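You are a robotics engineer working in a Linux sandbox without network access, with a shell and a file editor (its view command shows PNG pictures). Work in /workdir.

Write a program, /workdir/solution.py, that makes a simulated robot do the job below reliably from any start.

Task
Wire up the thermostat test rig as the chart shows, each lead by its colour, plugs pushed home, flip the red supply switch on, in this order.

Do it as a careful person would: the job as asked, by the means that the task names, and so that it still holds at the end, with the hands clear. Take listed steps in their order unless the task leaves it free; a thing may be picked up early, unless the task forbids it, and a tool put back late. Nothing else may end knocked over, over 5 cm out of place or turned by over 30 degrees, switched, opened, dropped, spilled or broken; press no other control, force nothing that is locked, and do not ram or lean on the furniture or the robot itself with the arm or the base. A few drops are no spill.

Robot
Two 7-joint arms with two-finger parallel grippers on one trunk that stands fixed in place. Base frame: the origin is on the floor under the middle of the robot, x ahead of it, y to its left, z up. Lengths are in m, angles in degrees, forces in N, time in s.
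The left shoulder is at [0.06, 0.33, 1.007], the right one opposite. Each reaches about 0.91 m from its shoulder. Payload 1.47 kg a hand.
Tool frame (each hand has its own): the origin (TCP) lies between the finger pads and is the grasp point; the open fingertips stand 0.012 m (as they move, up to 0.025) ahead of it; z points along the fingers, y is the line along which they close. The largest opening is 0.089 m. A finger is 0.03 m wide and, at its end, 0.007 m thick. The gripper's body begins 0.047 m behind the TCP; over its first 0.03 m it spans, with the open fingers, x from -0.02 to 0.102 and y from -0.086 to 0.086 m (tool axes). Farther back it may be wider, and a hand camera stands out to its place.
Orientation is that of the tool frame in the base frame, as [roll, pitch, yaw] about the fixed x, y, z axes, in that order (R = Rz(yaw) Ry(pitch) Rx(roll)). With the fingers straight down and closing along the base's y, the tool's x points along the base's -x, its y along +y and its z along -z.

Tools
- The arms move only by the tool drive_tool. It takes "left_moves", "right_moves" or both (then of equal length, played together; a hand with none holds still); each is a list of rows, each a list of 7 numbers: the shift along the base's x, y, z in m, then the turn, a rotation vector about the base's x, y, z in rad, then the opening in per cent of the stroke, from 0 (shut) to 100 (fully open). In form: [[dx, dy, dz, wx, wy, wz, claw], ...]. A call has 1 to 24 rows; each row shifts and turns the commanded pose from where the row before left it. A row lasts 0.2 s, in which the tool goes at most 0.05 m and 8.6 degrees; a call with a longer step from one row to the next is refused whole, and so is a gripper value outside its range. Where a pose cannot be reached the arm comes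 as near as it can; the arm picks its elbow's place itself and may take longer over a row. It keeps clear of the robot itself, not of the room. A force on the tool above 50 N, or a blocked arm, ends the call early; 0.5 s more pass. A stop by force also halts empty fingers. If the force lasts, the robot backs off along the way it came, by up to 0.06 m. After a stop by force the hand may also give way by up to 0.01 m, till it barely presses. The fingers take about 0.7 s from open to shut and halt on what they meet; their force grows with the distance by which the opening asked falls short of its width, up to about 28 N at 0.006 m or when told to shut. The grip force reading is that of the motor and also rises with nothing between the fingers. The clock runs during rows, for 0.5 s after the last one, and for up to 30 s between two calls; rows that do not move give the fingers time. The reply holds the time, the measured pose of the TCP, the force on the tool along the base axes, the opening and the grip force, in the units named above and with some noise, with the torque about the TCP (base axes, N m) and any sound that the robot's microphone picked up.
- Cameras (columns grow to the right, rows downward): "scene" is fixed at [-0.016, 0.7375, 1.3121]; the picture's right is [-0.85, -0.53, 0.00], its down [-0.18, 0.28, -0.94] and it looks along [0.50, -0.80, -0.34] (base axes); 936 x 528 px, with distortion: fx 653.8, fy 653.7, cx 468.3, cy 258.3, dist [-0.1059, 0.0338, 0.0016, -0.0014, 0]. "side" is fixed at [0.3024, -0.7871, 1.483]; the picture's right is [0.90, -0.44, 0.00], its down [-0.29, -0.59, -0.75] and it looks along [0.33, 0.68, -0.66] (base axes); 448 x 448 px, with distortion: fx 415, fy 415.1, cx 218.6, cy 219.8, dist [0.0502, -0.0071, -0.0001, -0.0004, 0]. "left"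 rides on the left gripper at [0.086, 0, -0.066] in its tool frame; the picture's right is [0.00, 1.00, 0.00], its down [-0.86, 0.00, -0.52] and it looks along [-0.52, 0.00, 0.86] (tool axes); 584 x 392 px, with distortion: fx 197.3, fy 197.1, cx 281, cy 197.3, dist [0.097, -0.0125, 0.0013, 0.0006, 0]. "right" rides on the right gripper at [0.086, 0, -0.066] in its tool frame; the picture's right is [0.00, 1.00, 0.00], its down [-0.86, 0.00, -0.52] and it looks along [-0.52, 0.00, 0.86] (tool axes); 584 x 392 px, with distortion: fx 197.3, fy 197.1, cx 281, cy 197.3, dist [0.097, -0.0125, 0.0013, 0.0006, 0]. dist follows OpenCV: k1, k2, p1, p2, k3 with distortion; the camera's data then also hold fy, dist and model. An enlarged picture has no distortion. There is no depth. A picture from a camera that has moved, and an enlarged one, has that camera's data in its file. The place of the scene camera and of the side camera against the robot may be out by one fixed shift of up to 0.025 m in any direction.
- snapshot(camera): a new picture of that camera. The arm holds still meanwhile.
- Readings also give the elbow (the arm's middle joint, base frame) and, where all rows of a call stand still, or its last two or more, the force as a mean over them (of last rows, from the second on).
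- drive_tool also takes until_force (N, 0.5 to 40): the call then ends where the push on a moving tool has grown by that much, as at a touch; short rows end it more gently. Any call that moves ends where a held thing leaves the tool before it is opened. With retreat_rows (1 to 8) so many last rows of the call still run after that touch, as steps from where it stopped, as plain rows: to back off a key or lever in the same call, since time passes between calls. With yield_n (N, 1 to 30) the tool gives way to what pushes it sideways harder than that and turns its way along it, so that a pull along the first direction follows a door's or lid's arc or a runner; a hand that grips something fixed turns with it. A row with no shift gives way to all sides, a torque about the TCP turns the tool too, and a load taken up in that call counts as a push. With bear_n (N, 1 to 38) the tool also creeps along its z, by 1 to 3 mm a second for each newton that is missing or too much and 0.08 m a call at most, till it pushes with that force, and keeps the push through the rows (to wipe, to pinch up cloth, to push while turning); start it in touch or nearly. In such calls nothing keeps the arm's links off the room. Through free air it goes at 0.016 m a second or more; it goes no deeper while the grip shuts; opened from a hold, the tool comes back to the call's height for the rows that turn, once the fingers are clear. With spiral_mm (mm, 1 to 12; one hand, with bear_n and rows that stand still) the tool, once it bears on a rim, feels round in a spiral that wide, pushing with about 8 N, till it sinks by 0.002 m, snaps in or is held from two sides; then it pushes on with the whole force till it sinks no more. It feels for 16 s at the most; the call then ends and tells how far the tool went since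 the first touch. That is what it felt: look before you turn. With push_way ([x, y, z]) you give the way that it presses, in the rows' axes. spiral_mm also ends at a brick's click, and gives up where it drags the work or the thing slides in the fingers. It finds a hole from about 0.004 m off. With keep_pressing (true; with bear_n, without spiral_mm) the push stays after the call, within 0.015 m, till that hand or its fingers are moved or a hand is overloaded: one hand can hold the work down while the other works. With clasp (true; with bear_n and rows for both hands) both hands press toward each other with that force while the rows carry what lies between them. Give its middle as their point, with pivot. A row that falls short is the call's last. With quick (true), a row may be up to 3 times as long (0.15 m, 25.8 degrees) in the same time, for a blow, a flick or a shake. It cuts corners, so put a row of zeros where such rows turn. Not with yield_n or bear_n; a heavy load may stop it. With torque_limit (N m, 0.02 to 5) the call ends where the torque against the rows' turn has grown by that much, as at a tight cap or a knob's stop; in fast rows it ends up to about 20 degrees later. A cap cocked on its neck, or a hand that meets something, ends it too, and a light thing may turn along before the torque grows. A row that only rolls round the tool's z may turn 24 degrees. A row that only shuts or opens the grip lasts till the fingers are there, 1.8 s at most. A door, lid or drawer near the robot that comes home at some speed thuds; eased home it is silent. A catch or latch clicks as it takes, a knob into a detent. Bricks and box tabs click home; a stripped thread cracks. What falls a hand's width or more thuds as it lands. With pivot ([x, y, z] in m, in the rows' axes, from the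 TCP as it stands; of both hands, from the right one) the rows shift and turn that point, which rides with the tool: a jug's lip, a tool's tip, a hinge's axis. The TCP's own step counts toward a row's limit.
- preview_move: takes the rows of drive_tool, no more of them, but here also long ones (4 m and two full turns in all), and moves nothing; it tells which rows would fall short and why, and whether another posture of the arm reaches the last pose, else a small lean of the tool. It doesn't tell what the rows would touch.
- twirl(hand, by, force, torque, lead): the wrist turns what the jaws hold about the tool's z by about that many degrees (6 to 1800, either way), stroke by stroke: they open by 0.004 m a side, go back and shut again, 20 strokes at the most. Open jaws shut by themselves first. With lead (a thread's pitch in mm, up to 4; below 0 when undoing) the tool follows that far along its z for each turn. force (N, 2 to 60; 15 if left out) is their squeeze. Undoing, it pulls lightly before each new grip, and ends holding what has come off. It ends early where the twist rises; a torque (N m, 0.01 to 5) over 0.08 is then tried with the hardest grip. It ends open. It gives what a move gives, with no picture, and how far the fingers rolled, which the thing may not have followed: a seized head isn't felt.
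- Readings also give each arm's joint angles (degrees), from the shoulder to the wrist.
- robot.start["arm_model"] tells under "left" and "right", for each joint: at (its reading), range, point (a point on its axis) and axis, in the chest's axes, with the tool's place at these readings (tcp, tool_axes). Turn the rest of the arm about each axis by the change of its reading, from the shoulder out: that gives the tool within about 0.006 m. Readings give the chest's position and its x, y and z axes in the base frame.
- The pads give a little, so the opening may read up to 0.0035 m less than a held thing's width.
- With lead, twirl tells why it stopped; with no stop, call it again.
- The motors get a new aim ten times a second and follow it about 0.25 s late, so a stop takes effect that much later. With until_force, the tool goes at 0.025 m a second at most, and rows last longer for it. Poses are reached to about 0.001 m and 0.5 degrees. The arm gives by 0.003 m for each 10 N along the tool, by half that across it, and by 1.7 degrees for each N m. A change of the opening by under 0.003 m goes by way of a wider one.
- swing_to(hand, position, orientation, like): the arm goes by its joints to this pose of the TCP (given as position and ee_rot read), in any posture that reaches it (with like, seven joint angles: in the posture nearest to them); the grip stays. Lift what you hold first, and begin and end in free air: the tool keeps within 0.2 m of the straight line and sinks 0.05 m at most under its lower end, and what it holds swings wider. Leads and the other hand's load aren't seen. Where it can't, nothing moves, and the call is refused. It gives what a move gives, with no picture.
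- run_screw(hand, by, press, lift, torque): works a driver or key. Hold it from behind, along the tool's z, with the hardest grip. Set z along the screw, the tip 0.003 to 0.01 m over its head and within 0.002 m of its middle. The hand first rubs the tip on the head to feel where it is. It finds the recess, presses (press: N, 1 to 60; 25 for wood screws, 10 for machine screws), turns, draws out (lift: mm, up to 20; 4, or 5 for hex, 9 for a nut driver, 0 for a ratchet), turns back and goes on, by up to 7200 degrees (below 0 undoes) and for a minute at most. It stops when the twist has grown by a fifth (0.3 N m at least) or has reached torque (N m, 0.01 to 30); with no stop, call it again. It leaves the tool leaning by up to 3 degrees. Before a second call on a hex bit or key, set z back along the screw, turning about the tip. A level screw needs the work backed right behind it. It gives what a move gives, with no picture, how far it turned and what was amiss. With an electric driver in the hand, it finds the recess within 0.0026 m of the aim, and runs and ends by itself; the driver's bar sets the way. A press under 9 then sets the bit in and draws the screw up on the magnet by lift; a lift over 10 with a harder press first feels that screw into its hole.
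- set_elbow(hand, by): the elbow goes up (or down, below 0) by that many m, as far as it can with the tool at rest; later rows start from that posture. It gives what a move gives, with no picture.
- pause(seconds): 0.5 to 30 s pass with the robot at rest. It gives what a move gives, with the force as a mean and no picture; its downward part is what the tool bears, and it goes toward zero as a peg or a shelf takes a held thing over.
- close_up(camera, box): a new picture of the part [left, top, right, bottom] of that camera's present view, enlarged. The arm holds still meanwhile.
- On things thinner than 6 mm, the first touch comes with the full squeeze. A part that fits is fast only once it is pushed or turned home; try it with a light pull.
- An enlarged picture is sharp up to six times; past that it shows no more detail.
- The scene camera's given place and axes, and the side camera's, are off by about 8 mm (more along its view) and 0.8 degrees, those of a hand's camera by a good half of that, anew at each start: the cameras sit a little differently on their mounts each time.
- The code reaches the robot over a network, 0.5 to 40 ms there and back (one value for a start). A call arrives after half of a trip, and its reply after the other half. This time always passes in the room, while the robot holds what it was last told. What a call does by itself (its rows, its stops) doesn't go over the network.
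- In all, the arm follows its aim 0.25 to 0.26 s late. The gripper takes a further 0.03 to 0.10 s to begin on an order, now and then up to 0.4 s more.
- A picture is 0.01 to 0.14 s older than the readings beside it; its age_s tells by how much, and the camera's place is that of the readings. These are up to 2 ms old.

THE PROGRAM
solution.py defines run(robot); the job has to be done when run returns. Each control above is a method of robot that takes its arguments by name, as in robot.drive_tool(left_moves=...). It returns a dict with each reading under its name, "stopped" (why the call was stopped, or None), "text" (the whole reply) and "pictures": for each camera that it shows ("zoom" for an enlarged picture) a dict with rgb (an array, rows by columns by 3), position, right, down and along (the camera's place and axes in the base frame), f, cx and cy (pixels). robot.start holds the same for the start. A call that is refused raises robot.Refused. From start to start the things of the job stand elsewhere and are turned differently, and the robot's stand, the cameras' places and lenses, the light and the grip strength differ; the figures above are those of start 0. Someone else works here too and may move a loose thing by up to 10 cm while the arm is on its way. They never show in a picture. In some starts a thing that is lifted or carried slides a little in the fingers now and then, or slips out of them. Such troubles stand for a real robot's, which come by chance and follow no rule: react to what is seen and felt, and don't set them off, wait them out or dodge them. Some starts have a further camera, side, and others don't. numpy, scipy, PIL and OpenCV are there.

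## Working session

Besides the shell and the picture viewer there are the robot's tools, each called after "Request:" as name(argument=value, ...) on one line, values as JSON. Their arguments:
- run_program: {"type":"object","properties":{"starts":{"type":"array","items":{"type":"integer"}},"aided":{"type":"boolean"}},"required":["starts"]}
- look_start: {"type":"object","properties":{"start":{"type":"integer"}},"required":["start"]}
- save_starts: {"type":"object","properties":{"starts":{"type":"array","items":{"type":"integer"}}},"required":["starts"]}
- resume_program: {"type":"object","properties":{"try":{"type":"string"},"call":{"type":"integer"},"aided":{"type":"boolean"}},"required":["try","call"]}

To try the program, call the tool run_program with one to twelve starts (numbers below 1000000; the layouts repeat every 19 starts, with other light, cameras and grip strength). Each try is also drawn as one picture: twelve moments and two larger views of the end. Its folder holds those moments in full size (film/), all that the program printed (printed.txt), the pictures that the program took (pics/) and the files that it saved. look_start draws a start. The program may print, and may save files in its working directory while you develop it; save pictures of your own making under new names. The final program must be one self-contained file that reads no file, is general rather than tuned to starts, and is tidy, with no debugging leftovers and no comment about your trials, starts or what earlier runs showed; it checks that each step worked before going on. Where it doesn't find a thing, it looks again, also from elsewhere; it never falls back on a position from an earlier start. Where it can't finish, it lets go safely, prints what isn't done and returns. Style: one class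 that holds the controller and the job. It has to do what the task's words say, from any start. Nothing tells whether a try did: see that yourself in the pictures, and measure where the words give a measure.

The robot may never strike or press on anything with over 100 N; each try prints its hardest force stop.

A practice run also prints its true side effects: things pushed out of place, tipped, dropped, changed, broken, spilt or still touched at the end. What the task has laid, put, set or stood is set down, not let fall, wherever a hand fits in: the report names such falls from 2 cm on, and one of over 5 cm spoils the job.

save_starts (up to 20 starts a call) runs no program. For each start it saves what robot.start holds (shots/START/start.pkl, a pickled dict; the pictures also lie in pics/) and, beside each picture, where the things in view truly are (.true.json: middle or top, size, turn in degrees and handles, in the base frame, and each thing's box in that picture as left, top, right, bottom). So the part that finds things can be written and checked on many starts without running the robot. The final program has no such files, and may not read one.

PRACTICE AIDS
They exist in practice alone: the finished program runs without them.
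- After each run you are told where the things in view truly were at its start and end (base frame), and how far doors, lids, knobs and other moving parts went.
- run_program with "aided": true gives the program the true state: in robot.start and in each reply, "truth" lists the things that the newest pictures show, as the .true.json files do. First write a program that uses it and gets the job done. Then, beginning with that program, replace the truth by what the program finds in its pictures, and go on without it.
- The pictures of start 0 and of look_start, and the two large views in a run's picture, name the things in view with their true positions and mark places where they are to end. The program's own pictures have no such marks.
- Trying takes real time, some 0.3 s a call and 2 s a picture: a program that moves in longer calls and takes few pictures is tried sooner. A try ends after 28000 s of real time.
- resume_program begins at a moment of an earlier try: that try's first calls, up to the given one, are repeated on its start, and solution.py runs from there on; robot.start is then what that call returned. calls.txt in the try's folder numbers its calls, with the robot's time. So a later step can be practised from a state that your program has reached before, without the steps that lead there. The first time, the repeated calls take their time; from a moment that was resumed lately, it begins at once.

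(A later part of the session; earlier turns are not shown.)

```bash
cd /workdir; cat devtail.py; cat lg.sh; cat show.py; cat mk.py; cat t11.py
```

```text
import pickle as _pk, sys as _sys, traceback as _tb, time as _tm
def _mm(v): return np.round(np.asarray(v) * 1e3, 1)
class Dev(RigWirer):
    n = 0
    calls = 0
    def look(self, hand, at=None, span=None):
        v = super().look(hand, at, span); Dev.n += 1
        tag = f"v{Dev.n:03d}_{_sys._getframe(1).f_code.co_name.strip('<>').replace('listcomp', 'survey')}"
        d = dict(vars(v)); d['rgb'] = np.clip(np.round(v.rgb * self.tint[hand]), 0, 255).astype(np.uint8)
        d.update(tint=self.tint[hand], pose=self.pose(hand), filled=set(self.filled), at=at)
        _pk.dump(d, open(tag + '.pkl', 'wb')); v.tag = tag
        return v
    def search_plug(self, guess, views, *a, **k):
        p = super().search_plug(guess, views, *a, **k)
        who = _sys._getframe(1).f_code.co_name
        print(f"     {views[-1].tag} {p.colour} at {_mm(p.centre)} shift {_mm(guess.axes.T @ (p.centre - guess.centre))} turn "
              f"{Rotation.from_matrix(guess.axes.T @ p.axes).as_rotvec(degrees=True).round(1)} rise {p.rise:.1f} sup {p.support:.2f} {p.end_support:.2f}")
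        for v in views:
            _pk.dump(dict(guess={x: getattr(guess, x) for x in ('colour', 'centre', 'axes')}, fit={x: getattr(p, x) for x in ('colour', 'centre', 'axes')},
                          views=[v.tag for v in views]), open(v.tag + '.fit', 'wb'))
        return p
    def call(self, control, **a):
        r = super().call(control, **a)
        if control not in ("snapshot", "close_up", "pause"):
            extra = [l for l in r['text'].split('\n') if l and not l.startswith(('time', 'left_', 'right_', 'chest', 'left joints', 'right joints'))]
            text = ' | '.join(extra).replace('; the commanded pose is now the measured one', '').replace('the force on the tool changed by as much as was asked', 'FORCE')
            if extra and not (control == 'swing_to' and len(text) < 0): print('      >>', r.get('time'), _sys._getframe(2).f_code.co_name, text[:260])
        return r
    def calibrate(self):
        super().calibrate(); print('    rig', self.rig.round(4), [(h, _mm(m[:3]), np.degrees(m[3:]).round(2)) for h, m in self.mount.items()], 'pics', Dev.n)
        _pk.dump((self.rig, self.mount, self.tint), open('cal.pk', 'wb'))
    def onto_cable(self, hand, colour, grasp):
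        g = super().onto_cable(hand, colour, grasp); print('    cable shift', _mm((g - grasp)[:2])); return g
    def survey(self, hand, attempt):
        leads = super().survey(hand, attempt)
        print(f"  survey v{Dev.n - 1:03d} t={self.state['time']} try {attempt}: " + '; '.join(f"{c[0]} L{0 if l.line is None else 2 * len(l.line)} " + ' '.join(f"({p.centre[0]*1e3:.0f},{p.centre[1]*1e3:.0f},{p.heading:.0f})" for p in l.plugs if p) for c, l in leads.items()))
        return leads
    def free_end(self, leads, socket):
        return super().free_end(leads, socket)
    def work_on(self, e):
        print('    end for', e.socket, 'snare', round(e.snare, 3), e.uppermost, 'plug', e.plug and (_mm(e.plug.centre[:2]), round(e.plug.score, 2), round(e.plug.support, 2))); super().work_on(e)
    def grips(self, plug):
        g = super().grips(plug)
        if _sys._getframe(1).f_code.co_name == 'work_on': print('    grips', len(g), 'least hindrance', min([round(x.hindrance, 2) for x in g], default=None))
        return g
    def plan(self, plug, grips, centre, onward):
        p = super().plan(plug, grips, centre, onward)
        print('    plan to', _mm(centre), p and (p[0], {k: round(float(v), 3) for k, v in vars(p[1]).items() if k != 'pose'}, 'yaw', round(p[1].pose[3]))); return p
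    def draws(self, end):
        d = super().draws(end); print('    draws', len(d), [(_mm(a), round(h), _mm(g)) for a, h, g in d[:2]]); return d
    def close_on(self, hand, grasp):
        r = super().close_on(hand, grasp); print('    closed', r, 'width', self.width(hand), 'off', _mm((self.pose(hand) - grasp)[:3]), (self.pose(hand) - grasp)[3:].round(1), 'F', self.state[hand + '_ft_force'], 'grip', self.state[hand + '_grip_force']); return r
    def find_rings(self, view, sockets, within):
        r = super().find_rings(view, sockets, within)
        if len(sockets) == 1: print('    mouth', [_mm(v - [0, SOCKET_Y[k], 0]) for k, v in r.items()])
        return r
    def push(self, hand, distance, force):
        a = self.pose(hand); r = super().push(hand, distance, force)
        print('    push', r, 'went', _mm((self.pose(hand) - a)[:3]), 'F', self.state[hand + '_ft_force'], 'w', self.width(hand), 'j', np.round(self.state[hand + '_joint angles'])); return r
    def lower(self, hand, slide=None):
        print('    lower from', _mm(self.pose(hand)[:3]), 'w', self.width(hand), 'F', self.state[hand + '_ft_force']); super().lower(hand, slide)
    def shed(self, hand, origin):
        super().shed(hand, origin); print('    shed', self.pose(hand)[3:].round()); self.released(hand)
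    def released(self, hand):
        pose = self.pose(hand)
        if pose[2] < 0.04: self.move(hand, raised(pose, 0.04 - pose[2]))
        self.look(hand)


def run(robot):
    np.set_printoptions(suppress=True, linewidth=200, legacy='1.25')
    d = Dev(robot)
    try:
        if 'RESUME' in globals():
            pics = {h: d.call('snapshot', camera=h)['pictures'][h] for h in HANDS}
            d.call('pause', seconds=0.5); robot.start.update(d.state); robot.start['pictures'] = pics
            d.rig, d.mount = np.array(RESUME['rig']), {h: np.array(RESUME[h]) for h in HANDS}
            d.colour = {s: c for row, c in zip(CHART_ROWS, ["red", "white", "orange", "blue", "green"]) for s in row}
            d.filled, d.home = set(RESUME['filled']), set(RESUME['filled'])
            d.seat = {s: ('left' if SOCKET_Y[s] + d.rig[1] > 0 else 'right', -0.015) for s in d.home}
            d.find_rig = d.calibrate = d.read_chart = lambda: None
            exec(RESUME.get('code', ''), {**globals(), 'd': d})
        d.run()
    except Exception:
        print(_tb.format_exc())
    print(' ' * 2500)
    print('RESULT home', len(d.home), 'switch', d.switched_on, 'tries', list(d.tries[s] for s in ORDER), 'pics', Dev.n)
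#!/bin/bash
# condensed log
grep -v '^ *$' runs/$1*/printed.txt | sed 's/array//g; s/ *| *stops so far[^|]*//; s/; the commanded pose now lies on the row.s line, as far along as the tool got//; s/thermostat/th/g' | grep -v 'stops so far' | grep -vE "${2:-mouth|chart}" | cut -c1-${3:-170}
import sys, glob, pickle, cv2, numpy as np
from types import SimpleNamespace as R
import core
# usage: show.py run pattern cols scale [from to]
def load(f):
    d = pickle.load(open(f,'rb')); v = R(**d); v.raw = v.rgb; v.rgb = v.rgb.astype(np.float32)/v.tint; v.tag=f.split('/')[-1][:-4]; return v
def draw_plug(im, v, p, col):
    B = core.BODY
    c = np.array([[a,b,d] for a in (-1,1) for b in (-1,1) for d in (-1,1)])*B
    px = core.project(v, p['centre'] + c @ p['axes'].T)
    for i in range(8):
        for j in range(i):
            if bin(i^j).count('1')==1: cv2.line(im, tuple(np.round(px[i]*16).astype(int)), tuple(np.round(px[j]*16).astype(int)), col, 1, cv2.LINE_AA, 4)
def montage(ims, cols, out='view/a.png'):
    H=max(i.shape[0] for i in ims);W=max(i.shape[1] for i in ims)
    rows=(len(ims)+cols-1)//cols
    M=np.zeros((rows*H,cols*W,3),np.uint8)
    for k,i in enumerate(ims): M[k//cols*H:k//cols*H+i.shape[0],k%cols*W:k%cols*W+i.shape[1]]=i
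    cv2.imwrite(out,M)
if __name__=='__main__':
    run, pat, cols, sc = sys.argv[1], sys.argv[2], int(sys.argv[3]), float(sys.argv[4])
    lo, hi = (int(sys.argv[5]), int(sys.argv[6])) if len(sys.argv)>6 else (0,9999)
    import re, os
    d = glob.glob(f'runs/{run}*')[0]
    fs = [f for f in sorted(glob.glob(d+'/v*.pkl')) if re.search(pat, f.split('/')[-1]) and lo<=int(f.split('/')[-1][1:4])<=hi]
    ims=[]
    for f in fs:
        v=load(f); im=np.ascontiguousarray(v.raw[...,::-1])
        if os.path.exists(f[:-4]+'.fit') and not os.environ.get('RAW'):
            ft=pickle.load(open(f[:-4]+'.fit','rb'))
            draw_plug(im,v,ft['fit'],(255,255,0))
        im=cv2.resize(im[::-1,::-1],None,fx=sc,fy=sc,interpolation=cv2.INTER_AREA if sc<1 else cv2.INTER_CUBIC)
        cv2.putText(im,v.tag+' '+v.hand,(4,14),0,0.45,(0,255,255),1); ims.append(im)
    montage(ims,cols); print(len(ims), ims[0].shape)
# mk.py RUN VIEWNUM [code]: solution.py that resumes after that picture
import sys, glob, pickle, os, numpy as np
from show import load
run,n=sys.argv[1],int(sys.argv[2]); d=glob.glob(f'runs/{run}')[0]
v=load(glob.glob(f'{d}/v{n:03d}_*.pkl')[0])
if os.path.exists(d+'/cal.pk'): rig,m,_=pickle.load(open(d+'/cal.pk','rb')); c=dict(rig=rig,**m)
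else: c=pickle.load(open('cal009.pkl','rb'))[run]
R={k:x.tolist() for k,x in c.items()}; R['filled']=sorted(v.filled); R['code']=sys.argv[3] if len(sys.argv)>3 else ''
open('solution.py','w').write(open('core.py').read()+open('devtail.py').read()+f'\nRESUME = {R!r}\n')
pics=[l for l in open(d+'/calls.txt') if 'snapshot' in l or 'close_up' in l]; print(pics[n-1][:100],R['filled'])
import sys
from t6 import *
def maps_of(run, nums):
    ims=[]
    for n in nums:
        f=sorted(glob.glob(f'runs/{run}*/v{n:03d}_*.pkl'))[0]; g=sorted(glob.glob(f'runs/{run}*/v{n+1:03d}_*.pkl'))[0]
        vs=[load(f),load(g)]; w=bot(vs[0].filled); w.tint={h:vs[0].tint for h in HANDS}
        maps=w.map_leads(vs); leads={c:w.find_lead(c,vs,maps) for c in COLOURS}
        im=picture(w,vs,leads); cv2.putText(im,f'{run} {n}',(4,14),0,0.5,(0,0,0),1); ims.append(im)
    return ims
if __name__=='__main__':
    montage(maps_of(sys.argv[1],map(int,sys.argv[2:])),2)
```

```bash
cd /workdir; ./lg.sh 022_start71 'mouth|chart|grips|plan to|survey|_examine|closed True|cable shift|end for|stops so' 200 | sed -n 1,140p
```

```text
    rig [ 0.6797 -0.1447  0.7861  0.0705] [('left', ([-1.7, -0.5, -3.6]), ([-0.44,  0.13,  0.35])), ('right', ([-2.1, -2.9,  0.5]), ([0.3 , 0.29, 0.14]))] pics 14
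[  83.2 s] taking the green plug for th ALARM with the right hand
     v020_check_hold green at [-38.3 -66.   -0.4] shift [ 1.2  0.2 -0.2] turn [-1.4 -1.   0.2] rise 0.8 sup 0.97 1.00
      >> 127.3 push heard: snap | stopped in row 17 (right hand): FORCE
    push True went [11.8 -0.3 -0.9] F [-0.5, -0.6, -3.8] w 0.0126 j [ 44.  40. -38. 100.  32.  43. 172.]
     v021_seating green at [-14.9 -65.8  -0. ] shift [ 0.1  0.2 -0. ] turn [-0.3  0.   0.1] rise -0.0 sup 1.00 1.00
[ 132.8 s] the green plug is home in th ALARM
[ 153.9 s] taking the blue plug for th COOL with the right hand
     v026_check_hold blue at [-39.  -32.6   0.1] shift [ 0.4  0.2 -0. ] turn [-0.9  1.4 -0.2] rise -1.3 sup 0.96 1.00
      >> 195.9 push heard: snap | stopped in row 17 (right hand): FORCE
    push True went [12.6 -0.9  0. ] F [-2.9, -1.8, 0.9] w 0.0124 j [ 48.  45. -42.  94.  36.  51. 173.]
     v027_seating blue at [-14.2 -32.7  -0. ] shift [ 0.8  0.3 -0. ] turn [-1.1  0.1  0.1] rise -0.1 sup 1.00 1.00
[ 201.5 s] the blue plug is home in th COOL
    draws 26 [(([ -33.9, -301.8]), 124, ([-165.6, -250.5])), (([ -59. , -270.2]), 128, ([-183.8, -191. ]))]
[ 221.7 s] drawing the blue lead into the open with the right hand
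    lower from [-183.3 -190.6   19.2] w 0.0025 F [0.1, -0.1, 0.7]
    shed [-52.  37.  16.]
[ 258.9 s] taking the orange plug for th HEAT with the left hand
     v036_check_hold orange at [-38.4   0.5   0.4] shift [1.5 0.3 0.3] turn [ 0.6 -0.  -0.2] rise 0.0 sup 1.00 1.00
      >> 302.9 push heard: snap | stopped in row 19 (left hand): FORCE
    push True went [14.7 -0.7 -1.6] F [-0.8, -0.5, 0.0] w 0.0128 j [  38.   64.    8.   48.  -22.   57. -129.]
     v037_seating orange at [-14.8  -0.2  -0. ] shift [ 0.2 -0.2 -0. ] turn [3.9 0.1 0.6] rise -0.1 sup 0.99 0.94
[ 308.0 s] the orange plug is home in th HEAT
[ 311.8 s] taking the red plug for 12 V SUPPLY with the left hand
     v042_check_hold red at [-39.4 222.9  -0.8] shift [ 0.6 -0.  -0.6] turn [-0.5 -1.3  0. ] rise 1.2 sup 1.00 1.00
      >> 349.8 push heard: snap | stopped in row 17 (left hand): FORCE
    push True went [12.7 -0.1 -0.3] F [-2.5, -1.7, 0.5] w 0.0126 j [  21.   41.    4.   88.   -8.   46. -152.]
     v043_seating red at [-15.2 222.9  -0. ] shift [-0.2 -0.1 -0. ] turn [-0.1  0.1  0. ] rise -0.1 sup 1.00 1.00
[ 354.8 s] the red plug is home in 12 V SUPPLY
    draws 15 [(([-145.9,   33.1]), 77, ([-75. , 205.5])), (([-144.2,   43.1]), 84, ([-75. , 205.5]))]
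[ 370.8 s] drawing the red lead into the open with the left hand
      >> 381.7 close_on stopped in row 9 (left hand): FORCE
    lower from [-74.5 207.9  18.1] w 0.0033 F [-0.1, -0.5, 0.6]
      >> 395.5 lower stopped in row 10 (left hand): FORCE
    shed [ 76. -40.   6.]
    draws 13 [(([-108.7,  114.8]), 62, ([-93.1, 205.5])), (([-116.4,   96.5]), 72, ([-93.1, 185.7]))]
[ 417.6 s] drawing the red lead into the open with the left hand
    lower from [-93.2 204.5  19.4] w 0.0023 F [0.1, -0.4, -0.6]
    shed [ 62. -34. -20.]
[ 451.9 s] taking the red plug for th POWER with the right hand
     v056_check_hold red at [-40.5  67.    0.1] shift [-0.5  0.6  0.4] turn [-1.3  2.6  0.1] rise -3.0 sup 0.99 1.00
      >> 492.5 push heard: snap | stopped in row 17 (right hand): FORCE
    push True went [12.9  0.3 -0.6] F [-0.8, 0.2, -0.9] w 0.0123 j [   7.   44.   22.   84.  -22.   52. -144.]
     v057_seating red at [-14.   66.2   0. ] shift [1.  0.2 0. ] turn [-1.6  0.  -0.2] rise -0.0 sup 1.00 1.00
[ 497.3 s] the red plug is home in th POWER
[ 504.4 s] taking the white plug for PROBE with the left hand
     v062_check_hold white at [-43.  132.8  -1.3] shift [ 1.4  0.3 -1.7] turn [-0.2 -2.5  0.1] rise 2.9 sup 0.99 1.00
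      >> 543.8 push stopped in row 19 (left hand): FORCE
    push False went [15.3 -0.8 -1.4] F [-2.0, 0.4, 0.3] w 0.0125 j [  27.   50.    6.   71.   -9.   54. -144.]
      >> 546.3 push stopped in row 10 (left hand): FORCE
    push False went [ 0.3 -0.   0.2] F [-2.7, 0.5, -0.9] w 0.0125 j [  27.   50.    6.   70.   -9.   55. -144.]
     v063_seating white at [-18.  131.8  -0. ] shift [-3.  -0.2 -0. ] turn [0.5 0.  0.2] rise -0.0 sup 1.00 1.00
     v064_seating white at [-18.  131.9   0. ] shift [-3.  -0.1  0. ] turn [0.3 0.  0.3] rise -0.0 sup 1.00 1.00
[ 560.8 s] pressing the plug in PROBE home
      >> 571.1 push stopped in row 10 (right hand): FORCE
    push False went [ 0.4 -0.1  0.3] F [-2.5, -1.3, 0.3] w 0.0124 j [  26.   45.    5.   81.  -10.   48. -145.]
     v065_seating white at [-17.6 132.    0. ] shift [-2.6 -0.   0. ] turn [0.6 0.  0.3] rise -0.0 sup 1.00 1.00
     v066_seating white at [-17.6 132.   -0. ] shift [-2.6 -0.  -0. ] turn [0.4 0.1 0.2] rise -0.1 sup 1.00 1.00
[ 579.0 s] pressing the plug in PROBE home
      >> 589.5 push stopped in row 12 (right hand): FORCE
    push False went [0.7 0.2 0.4] F [-3.2, 1.4, 1.8] w 0.0126 j [  24.   45.    7.   80.  -12.   49. -144.]
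     v067_seating white at [-17.7 131.9   0. ] shift [-2.7 -0.1  0. ] turn [-0.2  0.   0.3] rise -0.0 sup 1.00 1.00
     v068_seating white at [-17.9 132.1   0. ] shift [-2.9  0.1  0. ] turn [-0.4  0.1  0.4] rise -0.1 sup 1.00 1.00
[ 597.1 s] pressing the plug in PROBE home
      >> 606.0 push stopped in row 10 (right hand): FORCE
    push False went [ 0.4  0.2 -0.6] F [-2.6, 1.0, 1.7] w 0.0123 j [  23.   45.    8.   82.  -13.   47. -144.]
     v069_seating white at [-17.5 131.9   0. ] shift [-2.5 -0.1  0. ] turn [-0.3  0.   0.5] rise -0.0 sup 1.00 1.00
     v070_seating white at [-17.8 131.9   0. ] shift [-2.8 -0.1  0. ] turn [-0.2  0.   0.5] rise -0.0 sup 1.00 1.00
[ 613.9 s] pressing the plug in PROBE home
      >> 624.1 push stopped in row 10 (right hand): FORCE
    push False went [0.3 0.2 0.2] F [-3.6, -1.5, 1.2] w 0.0127 j [  22.   45.   10.   81.  -14.   49. -143.]
     v071_seating white at [-17.8 132.    0. ] shift [-2.8 -0.   0. ] turn [-0.   0.   0.4] rise -0.0 sup 1.00 1.00
     v072_seating white at [-17.9 132.    0. ] shift [-2.9  0.   0. ] turn [-0.1  0.1  0.4] rise -0.1 sup 1.00 1.00
[ 631.7 s] pressing the plug in PROBE home
      >> 640.1 push stopped in row 11 (right hand): FORCE
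    push False went [0.7 0.6 0.1] F [-2.9, -0.3, 2.5] w 0.0127 j [  21.   45.   11.   81.  -15.   49. -142.]
     v073_seating white at [-18.  131.9   0. ] shift [-3.  -0.1  0. ] turn [0.2 0.  0.5] rise -0.0 sup 1.00 1.00
     v074_seating white at [-17.8 131.8   0. ] shift [-2.8 -0.2  0. ] turn [0.3 0.  0.5] rise -0.0 sup 1.00 1.00
[ 647.6 s] pressing the plug in PROBE home
      >> 658.6 push stopped in row 11 (right hand): FORCE
    push False went [0.3 0.2 0.3] F [-2.4, -1.9, 2.3] w 0.0127 j [  20.   46.   12.   80.  -16.   49. -142.]
     v075_seating white at [-17.5 132.1   0. ] shift [-2.5  0.1  0. ] turn [0.4 0.  0.4] rise -0.0 sup 1.00 1.00
     v076_seating white at [-17.8 132.    0. ] shift [-2.8  0.   0. ] turn [0.1 0.  0.4] rise -0.0 sup 1.00 1.00
[ 666.2 s] pressing the plug in PROBE home
      >> 676.2 push stopped in row 10 (right hand): FORCE
    push False went [0.5 0.2 0.3] F [-1.8, 0.0, -0.5] w 0.0122 j [  20.   46.   13.   80.  -18.   49. -141.]
     v077_seating white at [-17.4 132.1   0. ] shift [-2.4  0.1  0. ] turn [0.2 0.  0.2] rise -0.0 sup 1.00 1.00
[ 685.3 s] taking the white plug for th PROBE with the right hand
     v082_check_hold white at [-44.3  33.1  -1.8] shift [ 1.2  0.3 -1.6] turn [ 0.3 -0.6 -0.1] rise 0.7 sup 0.96 1.00
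      >> 731.3 push heard: snap | stopped in row 23 (right hand): FORCE
    push True went [19.7  0.4 -0.8] F [-0.9, 1.1, -2.9] w 0.0124 j [  11.   40.   12.   89.  -12.   47. -152.]
     v083_seating white at [-14.8  33.1   0. ] shift [0.2 0.1 0. ] turn [-0.1  0.  -0.2] rise -0.0 sup 1.00 1.00
[ 736.3 s] the white plug is home in th PROBE
    draws 11 [(([-121.7,   44.4]), 63, ([-147.5,  146. ])), (([-116.7,   53.2]), 61, ([-165.6,  126.2]))]
[ 746.8 s] drawing the orange lead into the open with the left hand
    lower from [-147.9  146.5   20.7] w 0.0027 F [0.1, 0.1, 0.2]
    shed [ 62. -22. -33.]
[ 783.7 s] taking the orange plug for HEATER with the right hand
     v092_check_hold orange at [ -38.2 -137.4   -1.2] shift [ 2.1 -0.4 -1. ] turn [-1.   1.   0.2] rise -1.2 sup 1.00 1.00
      >> 827.2 push heard: snap | stopped in row 19 (right hand): FORCE
    push True went [15.5 -0.8 -1.2] F [-0.1, -1.0, -1.5] w 0.0125 j [ -19.   36.   27.  100.  -23.   44. -160.]
     v093_seating orange at [ -14.6 -136.4   -0. ] shift [ 0.4  0.6 -0. ] turn [-1.7  0.1 -0.2] rise -0.1 sup 1.00 1.00
[ 832.2 s] the orange plug is home in HEATER
[ 836.6 s] taking the blue plug for FAN with the right hand
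     v098_check_hold blue at [ -38.8 -219.9   -0.6] shift [ 1.4 -0.  -0.7] turn [-1.2 -0.4  0.1] rise 0.2 sup 1.00 1.00
      >> 869.7 push heard: snap | stopped in row 19 (right hand): FORCE
    push True went [14.3  0.3 -1.1] F [-1.6, 0.5, -1.5] w 0.0125 j [ -23.   34.   22.  101.  -18.   42. -172.]
     v099_seating blue at [ -14.2 -220.    -0. ] shift [ 0.8  0.  -0. ] turn [-1.7  0.1  0.4] rise -0.1 sup 1.00 1.00
[ 874.6 s] the blue plug is home in FAN
[ 880.6 s] taking the green plug for ALARM with the right hand
     v104_check_hold green at [ -38.7 -296.3   -1. ] shift [ 1.   0.4 -1.1] turn [-0.2 -0.7  0.2] rise 0.8 sup 0.86 1.00
      >> 915.0 push heard: snap | stopped in row 18 (right hand): FORCE
    push True went [13.7 -0.2 -1.4] F [-1.2, 1.4, -2.4] w 0.0125 j [ -41.   41.   37.   96.  -30.   49. -172.]
     v105_seating green at [ -14.9 -296.8   -0. ] shift [ 0.1  0.2 -0. ] turn [0.1 0.1 0.6] rise -0.1 sup 0.99 0.94
[ 920.5 s] the green plug is home in ALARM
     v106_seating white at [-17.9 131.8  -0. ] shift [-2.9 -0.2 -0. ] turn [-0.9  0.   0.2] rise -0.0 sup 1.00 1.00
[ 925.3 s] pressing the plug in PROBE home
      >> 936.8 push stopped in row 11 (right hand): FORCE
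    push False went [0.5 0.4 0.3] F [-1.2, -1.1, 0.7] w 0.0125 j [   2.   53.   40.   79.  -43.   56. -128.]
     v107_seating white at [-17.9 132.3   0. ] shift [-2.9  0.3  0. ] turn [0.1 0.  0.2] rise -0.0 sup 1.00 1.00
     v108_seating white at [-18. 132.   0.] shift [-3. -0.  0.] turn [-0.1  0.1  0.1] rise -0.1 sup 1.00 1.00
[ 944.7 s] pressing the plug in PROBE home
      >> 955.0 push stopped in row 10 (right hand): FORCE
    push False went [0.5 0.2 0.3] F [-3.5, 0.2, 0.5] w 0.0123 j [   2.   53.   39.   79.  -42.   56. -129.]
     v109_seating white at [-17.5 132.1   0. ] shift [-2.5  0.1  0. ] turn [0.  0.  0.2] rise -0.0 sup 1.00 1.00
     v110_seating white at [-18. 132.  -0.] shift [-3. -0. -0.] turn [0.1 0.  0.2] rise -0.0 sup 1.00 1.00
[ 962.2 s] pressing the plug in PROBE home
      >> 972.6 push stopped in row 11 (right hand): FORCE
    push False went [0.2 0.3 0.3] F [-1.0, -1.7, 0.3] w 0.0123 j [   3.   52.   38.   79.  -41.   56. -129.]
     v111_seating white at [-17.6 132.3   0. ] shift [-2.6  0.3  0. ] turn [ 0.5  0.  -0.1] rise -0.0 sup 1.00 1.00
     v112_seating white at [-18.  132.2   0. ] shift [-3.   0.2  0. ] turn [ 0.1  0.  -0.1] rise -0.0 sup 1.00 1.00
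[ 979.9 s] pressing the plug in PROBE home
      >> 991.1 push stopped in row 10 (right hand): FORCE
    push False went [0.8 0.6 0.3] F [-2.1, -0.6, 0.3] w 0.0122 j [   4.   52.   38.   78.  -40.   56. -130.]
     v113_seating white at [-17.6 132.3   0. ] shift [-2.6  0.3  0. ] turn [-0.3  0.   0.1] rise -0.0 sup 1.00 1.00
     v114_seating white at [-17.9 132.2   0. ] shift [-2.9  0.2  0. ] turn [-0.1  0.   0.2] rise -0.0 sup 1.00 1.00
[ 998.3 s] pressing the plug in PROBE home
      >> 1010.4 push stopped in row 10 (right hand): FORCE
    push False went [0.5 0.5 0.1] F [-1.7, -1.1, 0.4] w 0.0124 j [   4.   52.   37.   79.  -40.   55. -130.]
     v115_seating white at [-17.4 132.    0. ] shift [-2.4  0.   0. ] turn [-0.2  0.   0.1] rise -0.0 sup 1.00 1.00
```

```bash
cd /workdir; RAW=1 python3 show.py 022_start71 'v06[0-4]|v08[23]' 3 1.0
```

```text
7 (391, 584, 3)
```

View /workdir/view/a.png

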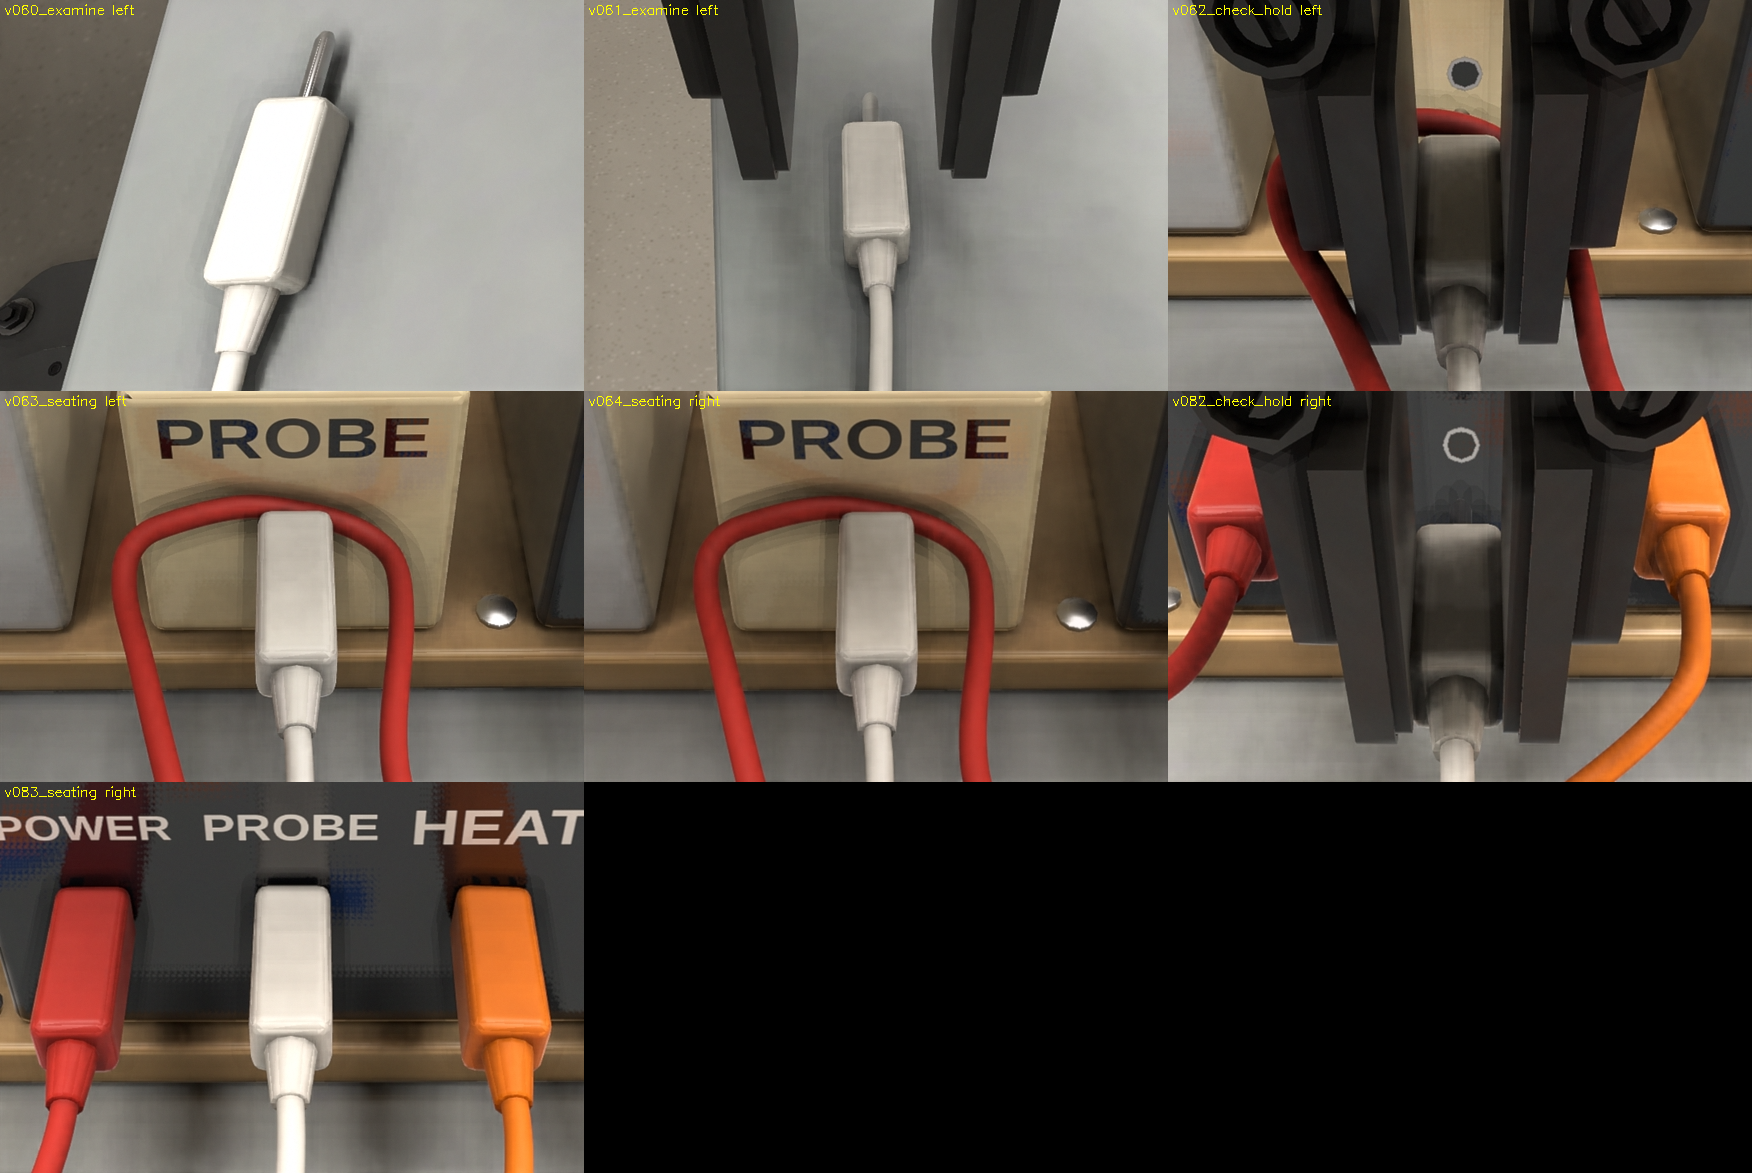

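```bash
cd /workdir; ls runs/022_start71 | grep -E '^v0(4[4-9]|5[0-9])' | tr '\n' ' '; RAW=1 python3 show.py 022_start71 'survey|released' 3 1.0 44 59; ls runs/022_start71/film
```

```text
v044_survey.pkl v045_survey.pkl v046_onto_cable.pkl v047_released.pkl v048_survey.pkl v049_survey.pkl v050_onto_cable.pkl v051_released.pkl v052_survey.pkl v053_survey.pkl v054_examine.fit v054_examine.pkl v055_examine.fit v055_examine.pkl v056_check_hold.fit v056_check_hold.pkl v057_seating.fit v057_seating.pkl v058_survey.pkl v059_survey.pkl 10 (391, 584, 3)
00_0s.png
01_40s.png
02_76s.png
03_118s.png
04_172s.png
05_251s.png
06_355s.png
07_489s.png
08_676s.png
09_793s.png
10_928s.png
11_1073s.png
```

View /workdir/view/a.png

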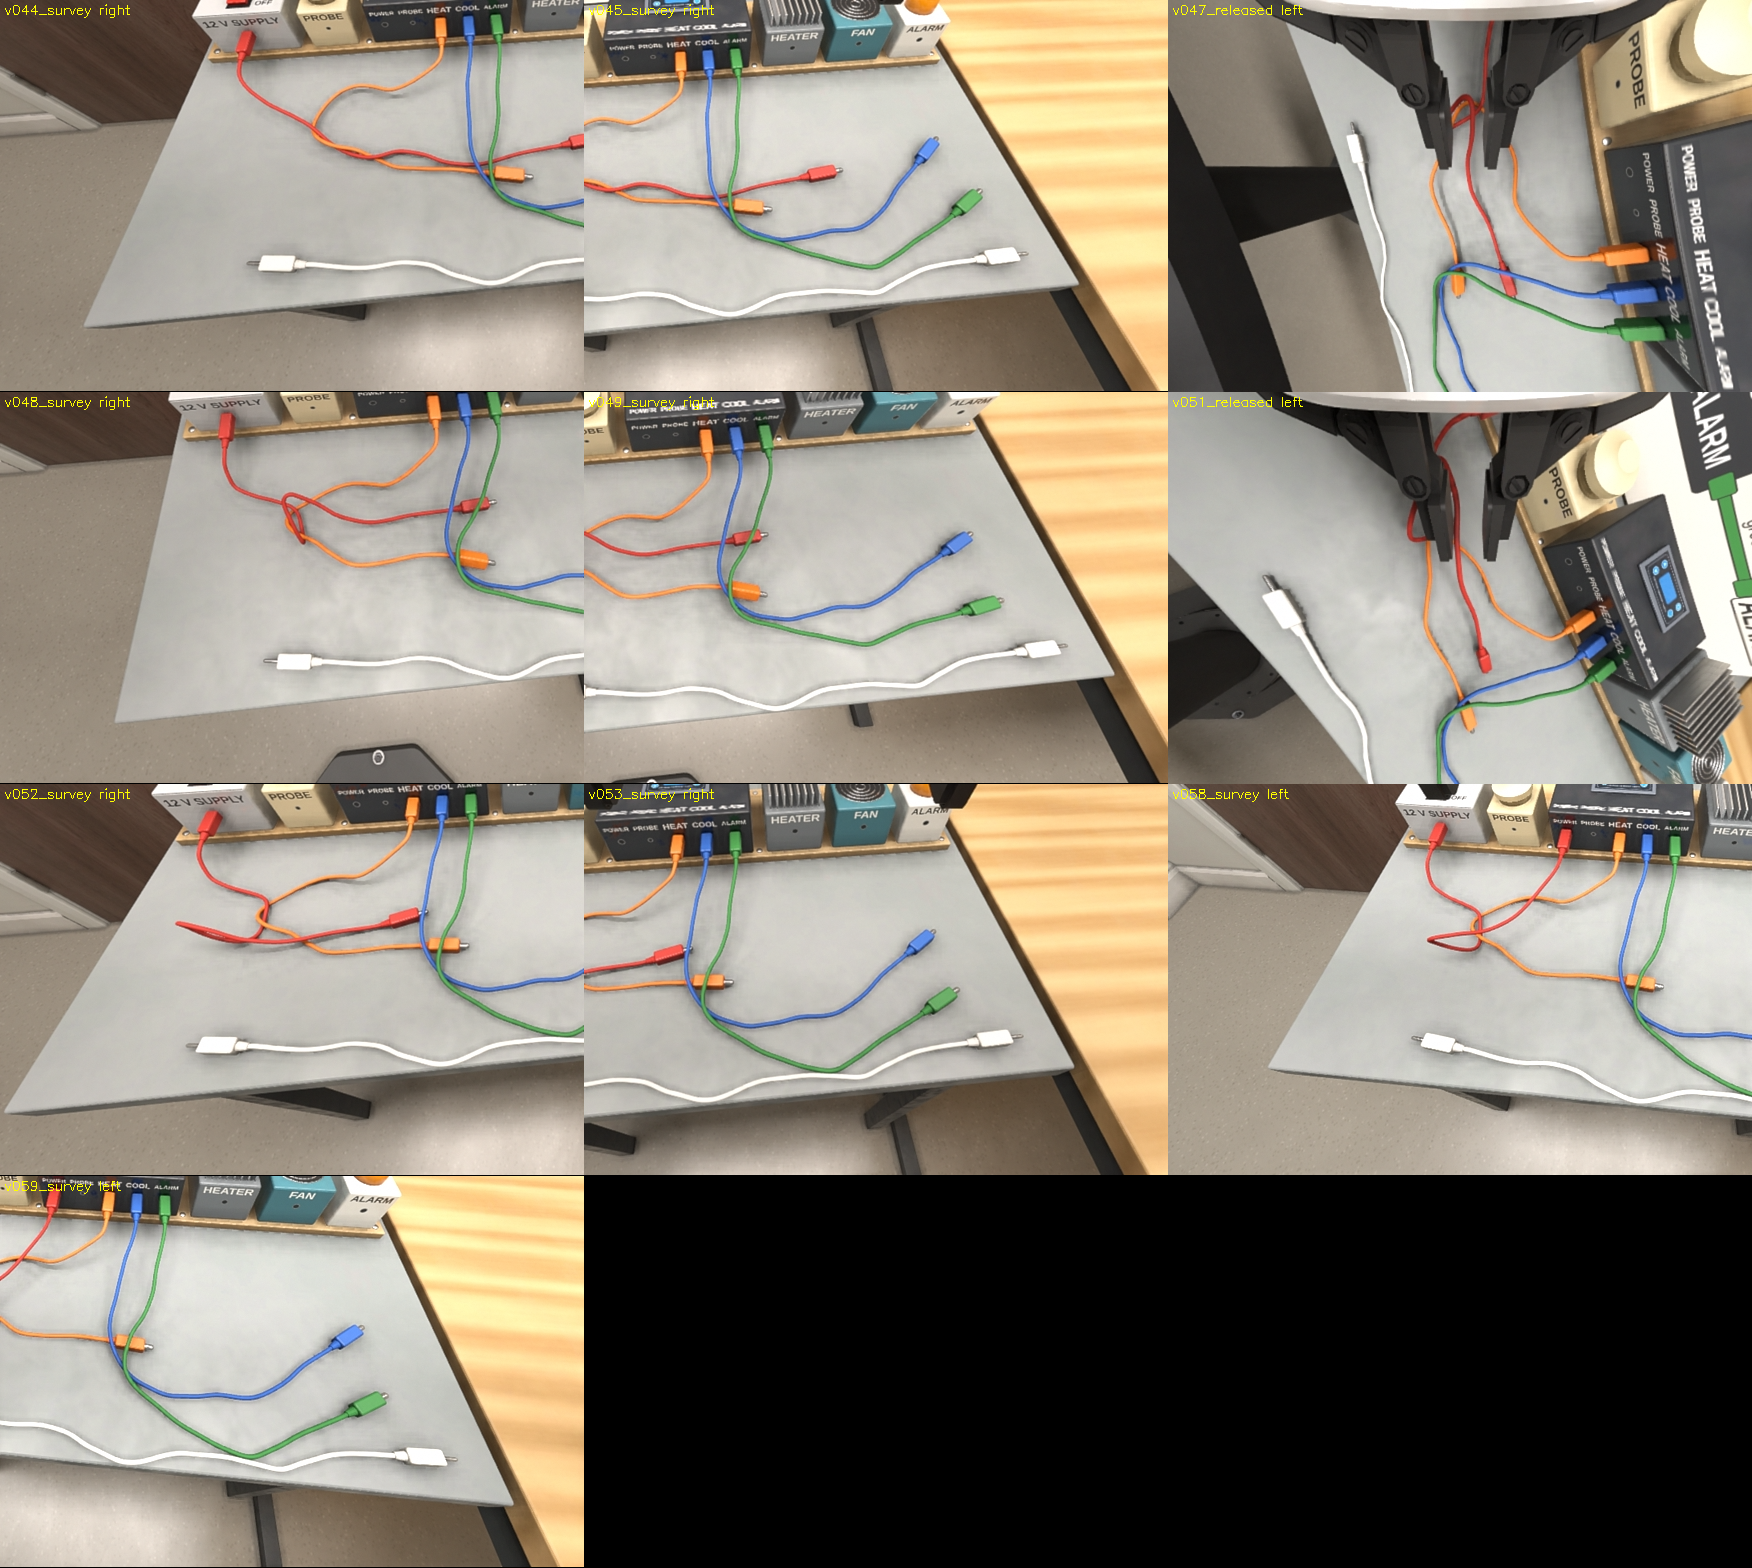

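```bash
cd /workdir; grep -c "push False" runs/01[0-9]*/printed.txt runs/022*/printed.txt | grep -v ':0'; grep -l "pop" runs/01[4-9]*/printed.txt runs/022*/printed.txt; for s in 62 43 76; do echo "=== $s"; ./lg.sh 022_start$s 'mouth|chart|grips|plan to|check_hold|_seating|survey|_examine|closed True|push |FORCE|cable shift|end for|stops so|is home|lower from|rig \[' 130; done
```

```text
runs/010_start5/printed.txt:2
runs/013_start22/printed.txt:2
runs/013_start24/printed.txt:2
runs/013_start25/printed.txt:1
runs/013_start33/printed.txt:2
runs/015_start34/printed.txt:1
runs/015_start36/printed.txt:1
runs/015_start52/printed.txt:2
runs/018_start43/printed.txt:3
runs/018_start71/printed.txt:2
runs/022_start43/printed.txt:1
runs/022_start66/printed.txt:2
runs/022_start71/printed.txt:17
runs/022_start73/printed.txt:1
runs/018_start71/printed.txt
runs/022_start66/printed.txt
runs/022_start78/printed.txt
=== 62
[  79.1 s] taking the green plug for th ALARM with the left hand
    draws 3 [(([ -32.5, -114.5]), 137, ([-111.2,  -72.1])), (([ -49. , -102.9]), 151, ([-75. , -72.1]))]
[ 134.9 s] no hand reaches the green plug
[ 143.6 s] sliding the green plug away from the rig with the right hand
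[ 179.8 s] taking the green plug for ALARM with the right hand
[ 190.9 s] laying the green plug down for a new grip
[ 217.3 s] taking the blue plug for th COOL with the left hand
[ 270.7 s] taking the orange plug for th HEAT with the left hand
[ 324.6 s] taking the red plug for 12 V SUPPLY with the left hand
[ 341.6 s] laying the red plug down for a new grip
[ 362.1 s] taking the red plug for 12 V SUPPLY with the left hand
    draws 12 [(([-98.6,  44.3]), 102, ([-75., 265.])), (([-95.7,  34.7]), 100, ([-111.2,  265. ]))]
[ 414.6 s] drawing the red lead into the open with the left hand
    shed [102. -39.  11.]
[ 457.7 s] taking the red plug for th POWER with the right hand
[ 506.2 s] taking the white plug for PROBE with the left hand
    draws 6 [(([-161.4,   16.5]), 83, ([-111.2,  146. ])), (([-160.2,   26.5]), 78, ([-111.2,  146. ]))]
[ 568.7 s] drawing the white lead into the open with the left hand
    shed [ 83. -39.  11.]
    draws 15 [(([-166.2,   56. ]), 81, ([-93.1, 185.7])), (([-169.3,   36.1]), 81, ([-165.6,  185.7]))]
[ 616.4 s] drawing the white lead into the open with the left hand
    shed [ 80. -37.  15.]
[ 654.4 s] taking the white plug for th PROBE with the right hand
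[ 671.1 s] something lies under the fingers
    closed False width 0.0231 off [ 1.2 -0.2  8.1] [ 0.   0.1 -0.1] F [-0.4, -0.4, 1.8] grip 0.1
    draws 19 [(([-173.6,  115.7]), 91, ([-183.8,  146. ])), (([-172. ,   95.5]), 98, ([-183.8,  126.2]))]
[ 705.0 s] drawing the white lead into the open with the left hand
    shed [ 91.  -6. -39.]
[ 739.2 s] taking the white plug for th PROBE with the right hand
[ 791.4 s] taking the orange plug for HEATER with the right hand
    draws 16 [(([-152.3,  -79.2]), 108, ([-201.9,  -12.6])), (([-156.7,  -29.3]), 87, ([-129.4,   27.1]))]
[ 835.5 s] drawing the blue lead into the open with the right hand
    shed [-73.  34.  21.]
[ 872.5 s] taking the blue plug for FAN with the right hand
[ 915.8 s] taking the green plug for ALARM with the right hand
      >> 1018.5 switch_on heard: click
[1021.9 s] the supply is switched on
RESULT home 10 switch True tries [1, 1, 1, 2, 2, 1, 5, 1, 2, 3] pics 125
=== 43
[  80.5 s] taking the green plug for th ALARM with the left hand
    draws 4 [(([ -30.5, -110.1]), 138, ([-111.2,  -72.1])), (([ -38.3, -103.9]), 149, ([-111.2,  -91.9]))]
[ 133.0 s] no hand reaches the green plug
[ 141.0 s] sliding the green plug away from the rig with the right hand
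[ 177.0 s] sliding the green plug away from the rig with the right hand
[ 207.4 s] taking the blue plug for th COOL with the left hand
    draws 5 [(([ -30.5, -138.9]), 142, ([-111.2, -131.6])), (([ -38.7, -133.1]), 150, ([-111.2, -131.6]))]
[ 267.5 s] drawing the green lead into the open with the right hand
    shed [-21.  40.   2.]
[ 302.1 s] taking the orange plug for th HEAT with the left hand
[ 355.9 s] taking the red plug for 12 V SUPPLY with the left hand
[ 374.2 s] laying the red plug down for a new grip
[ 395.6 s] taking the red plug for 12 V SUPPLY with the left hand
    draws 11 [(([-115.4,   42.6]), 98, ([-75. , 245.2])), (([-121.6,   61.8]), 107, ([-75., 265.]))]
[ 448.3 s] drawing the red lead into the open with the left hand
    shed [ 98. -38.  14.]
[ 490.8 s] taking the red plug for th POWER with the right hand
[ 541.3 s] taking the white plug for PROBE with the left hand
[ 591.2 s] taking the white plug for th PROBE with the right hand
[ 643.8 s] taking the orange plug for HEATER with the right hand
[ 690.1 s] taking the blue plug for FAN with the right hand
[ 764.0 s] sliding the green plug away from the rig with the right hand
[ 794.2 s] taking the green plug for ALARM with the right hand
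[ 810.6 s] laying the green plug down for a new grip
[ 833.2 s] taking the green plug for ALARM with the right hand
[ 878.1 s] pressing the plug in 12 V SUPPLY home
      >> 990.1 switch_on heard: click
[ 993.6 s] the supply is switched on
RESULT home 10 switch True tries [1, 1, 1, 2, 2, 1, 1, 1, 1, 6] pics 129
=== 76
      >> 83.6 travel left hand out of reach, approached as far as the arm can: row 11 (row 11: the arm is stretched; short by 0.04
[  92.0 s] taking the green plug for th ALARM with the right hand
      >> 154.9 travel left hand out of reach, approached as far as the arm can: row 11 (row 11: the arm is stretched; short by 0.0
[ 164.4 s] taking the blue plug for th COOL with the right hand
      >> 220.9 travel left hand out of reach, approached as far as the arm can: row 11 (row 11: the arm is stretched; short by 0.0
    draws 26 [(([ -37.9, -296. ]), 111, ([-147.5, -290.2])), (([ -46.5, -277.8]), 120, ([-165.6, -270.3]))]
[ 230.7 s] drawing the blue lead into the open with the right hand
      >> 250.4 travel left hand out of reach, approached as far as the arm can: row 11 (row 11: the arm is stretched; short by 0.0
[ 259.8 s] taking the blue plug for FAN with the right hand
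[ 274.2 s] laying the blue plug down for a new grip
      >> 296.9 travel left hand out of reach, approached as far as the arm can: row 11 (row 11: the arm is stretched; short by 0.0
[ 305.7 s] taking the orange plug for th HEAT with the right hand
      >> 364.8 travel left hand out of reach, approached as far as the arm can: row 11 (row 11: the arm is stretched; short by 0.0
[ 366.0 s] taking the red plug for 12 V SUPPLY with the left hand
    draws 10 [(([-94.4,  38.9]), 94, ([-129.4,  265. ])), (([-92.9,  29. ]), 91, ([-75., 265.]))]
[ 420.0 s] drawing the red lead into the open with the right hand
    shed [-86.  40.   5.]
      >> 456.6 travel right hand out of reach, approached as far as the arm can: row 2 (row 2: the arm is stretched; short by 0.03
[ 460.4 s] taking the red plug for th POWER with the right hand
      >> 508.3 travel left hand out of reach, approached as far as the arm can: row 11 (row 11: the arm is stretched; short by 0.0
[ 509.5 s] taking the white plug for PROBE with the left hand
[ 558.3 s] taking the white plug for th PROBE with the right hand
[ 612.8 s] taking the orange plug for HEATER with the right hand
[ 654.8 s] taking the blue plug for FAN with the right hand
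[ 669.0 s] something lies under the fingers
    closed False width 0.0178 off [ 0.5 -0.1  7.2] [-0. -0.  0.] F [-0.5, -0.6, 1.2] grip 0.0
    draws 25 [(([-128.1, -212.7]), 176, ([-183.8, -230.7])), (([-138.2, -212.2]), 175, ([-201.9, -191. ]))]
[ 694.3 s] drawing the blue lead into the open with the right hand
    shed [-4. 33. 23.]
[ 730.9 s] taking the blue plug for FAN with the right hand
    draws 11 [(([-117.3, -194.9]), 135, ([-220. , -230.7])), (([-124.3, -187.7]), 138, ([-220. , -230.7]))]
[ 775.0 s] drawing the green lead into the open with the right hand
    shed [-45.   9.  39.]
[ 811.1 s] taking the green plug for ALARM with the right hand
      >> 907.0 switch_on heard: click
[ 910.7 s] the supply is switched on
RESULT home 10 switch True tries [1, 1, 1, 1, 2, 1, 1, 1, 5, 2] pics 113
```

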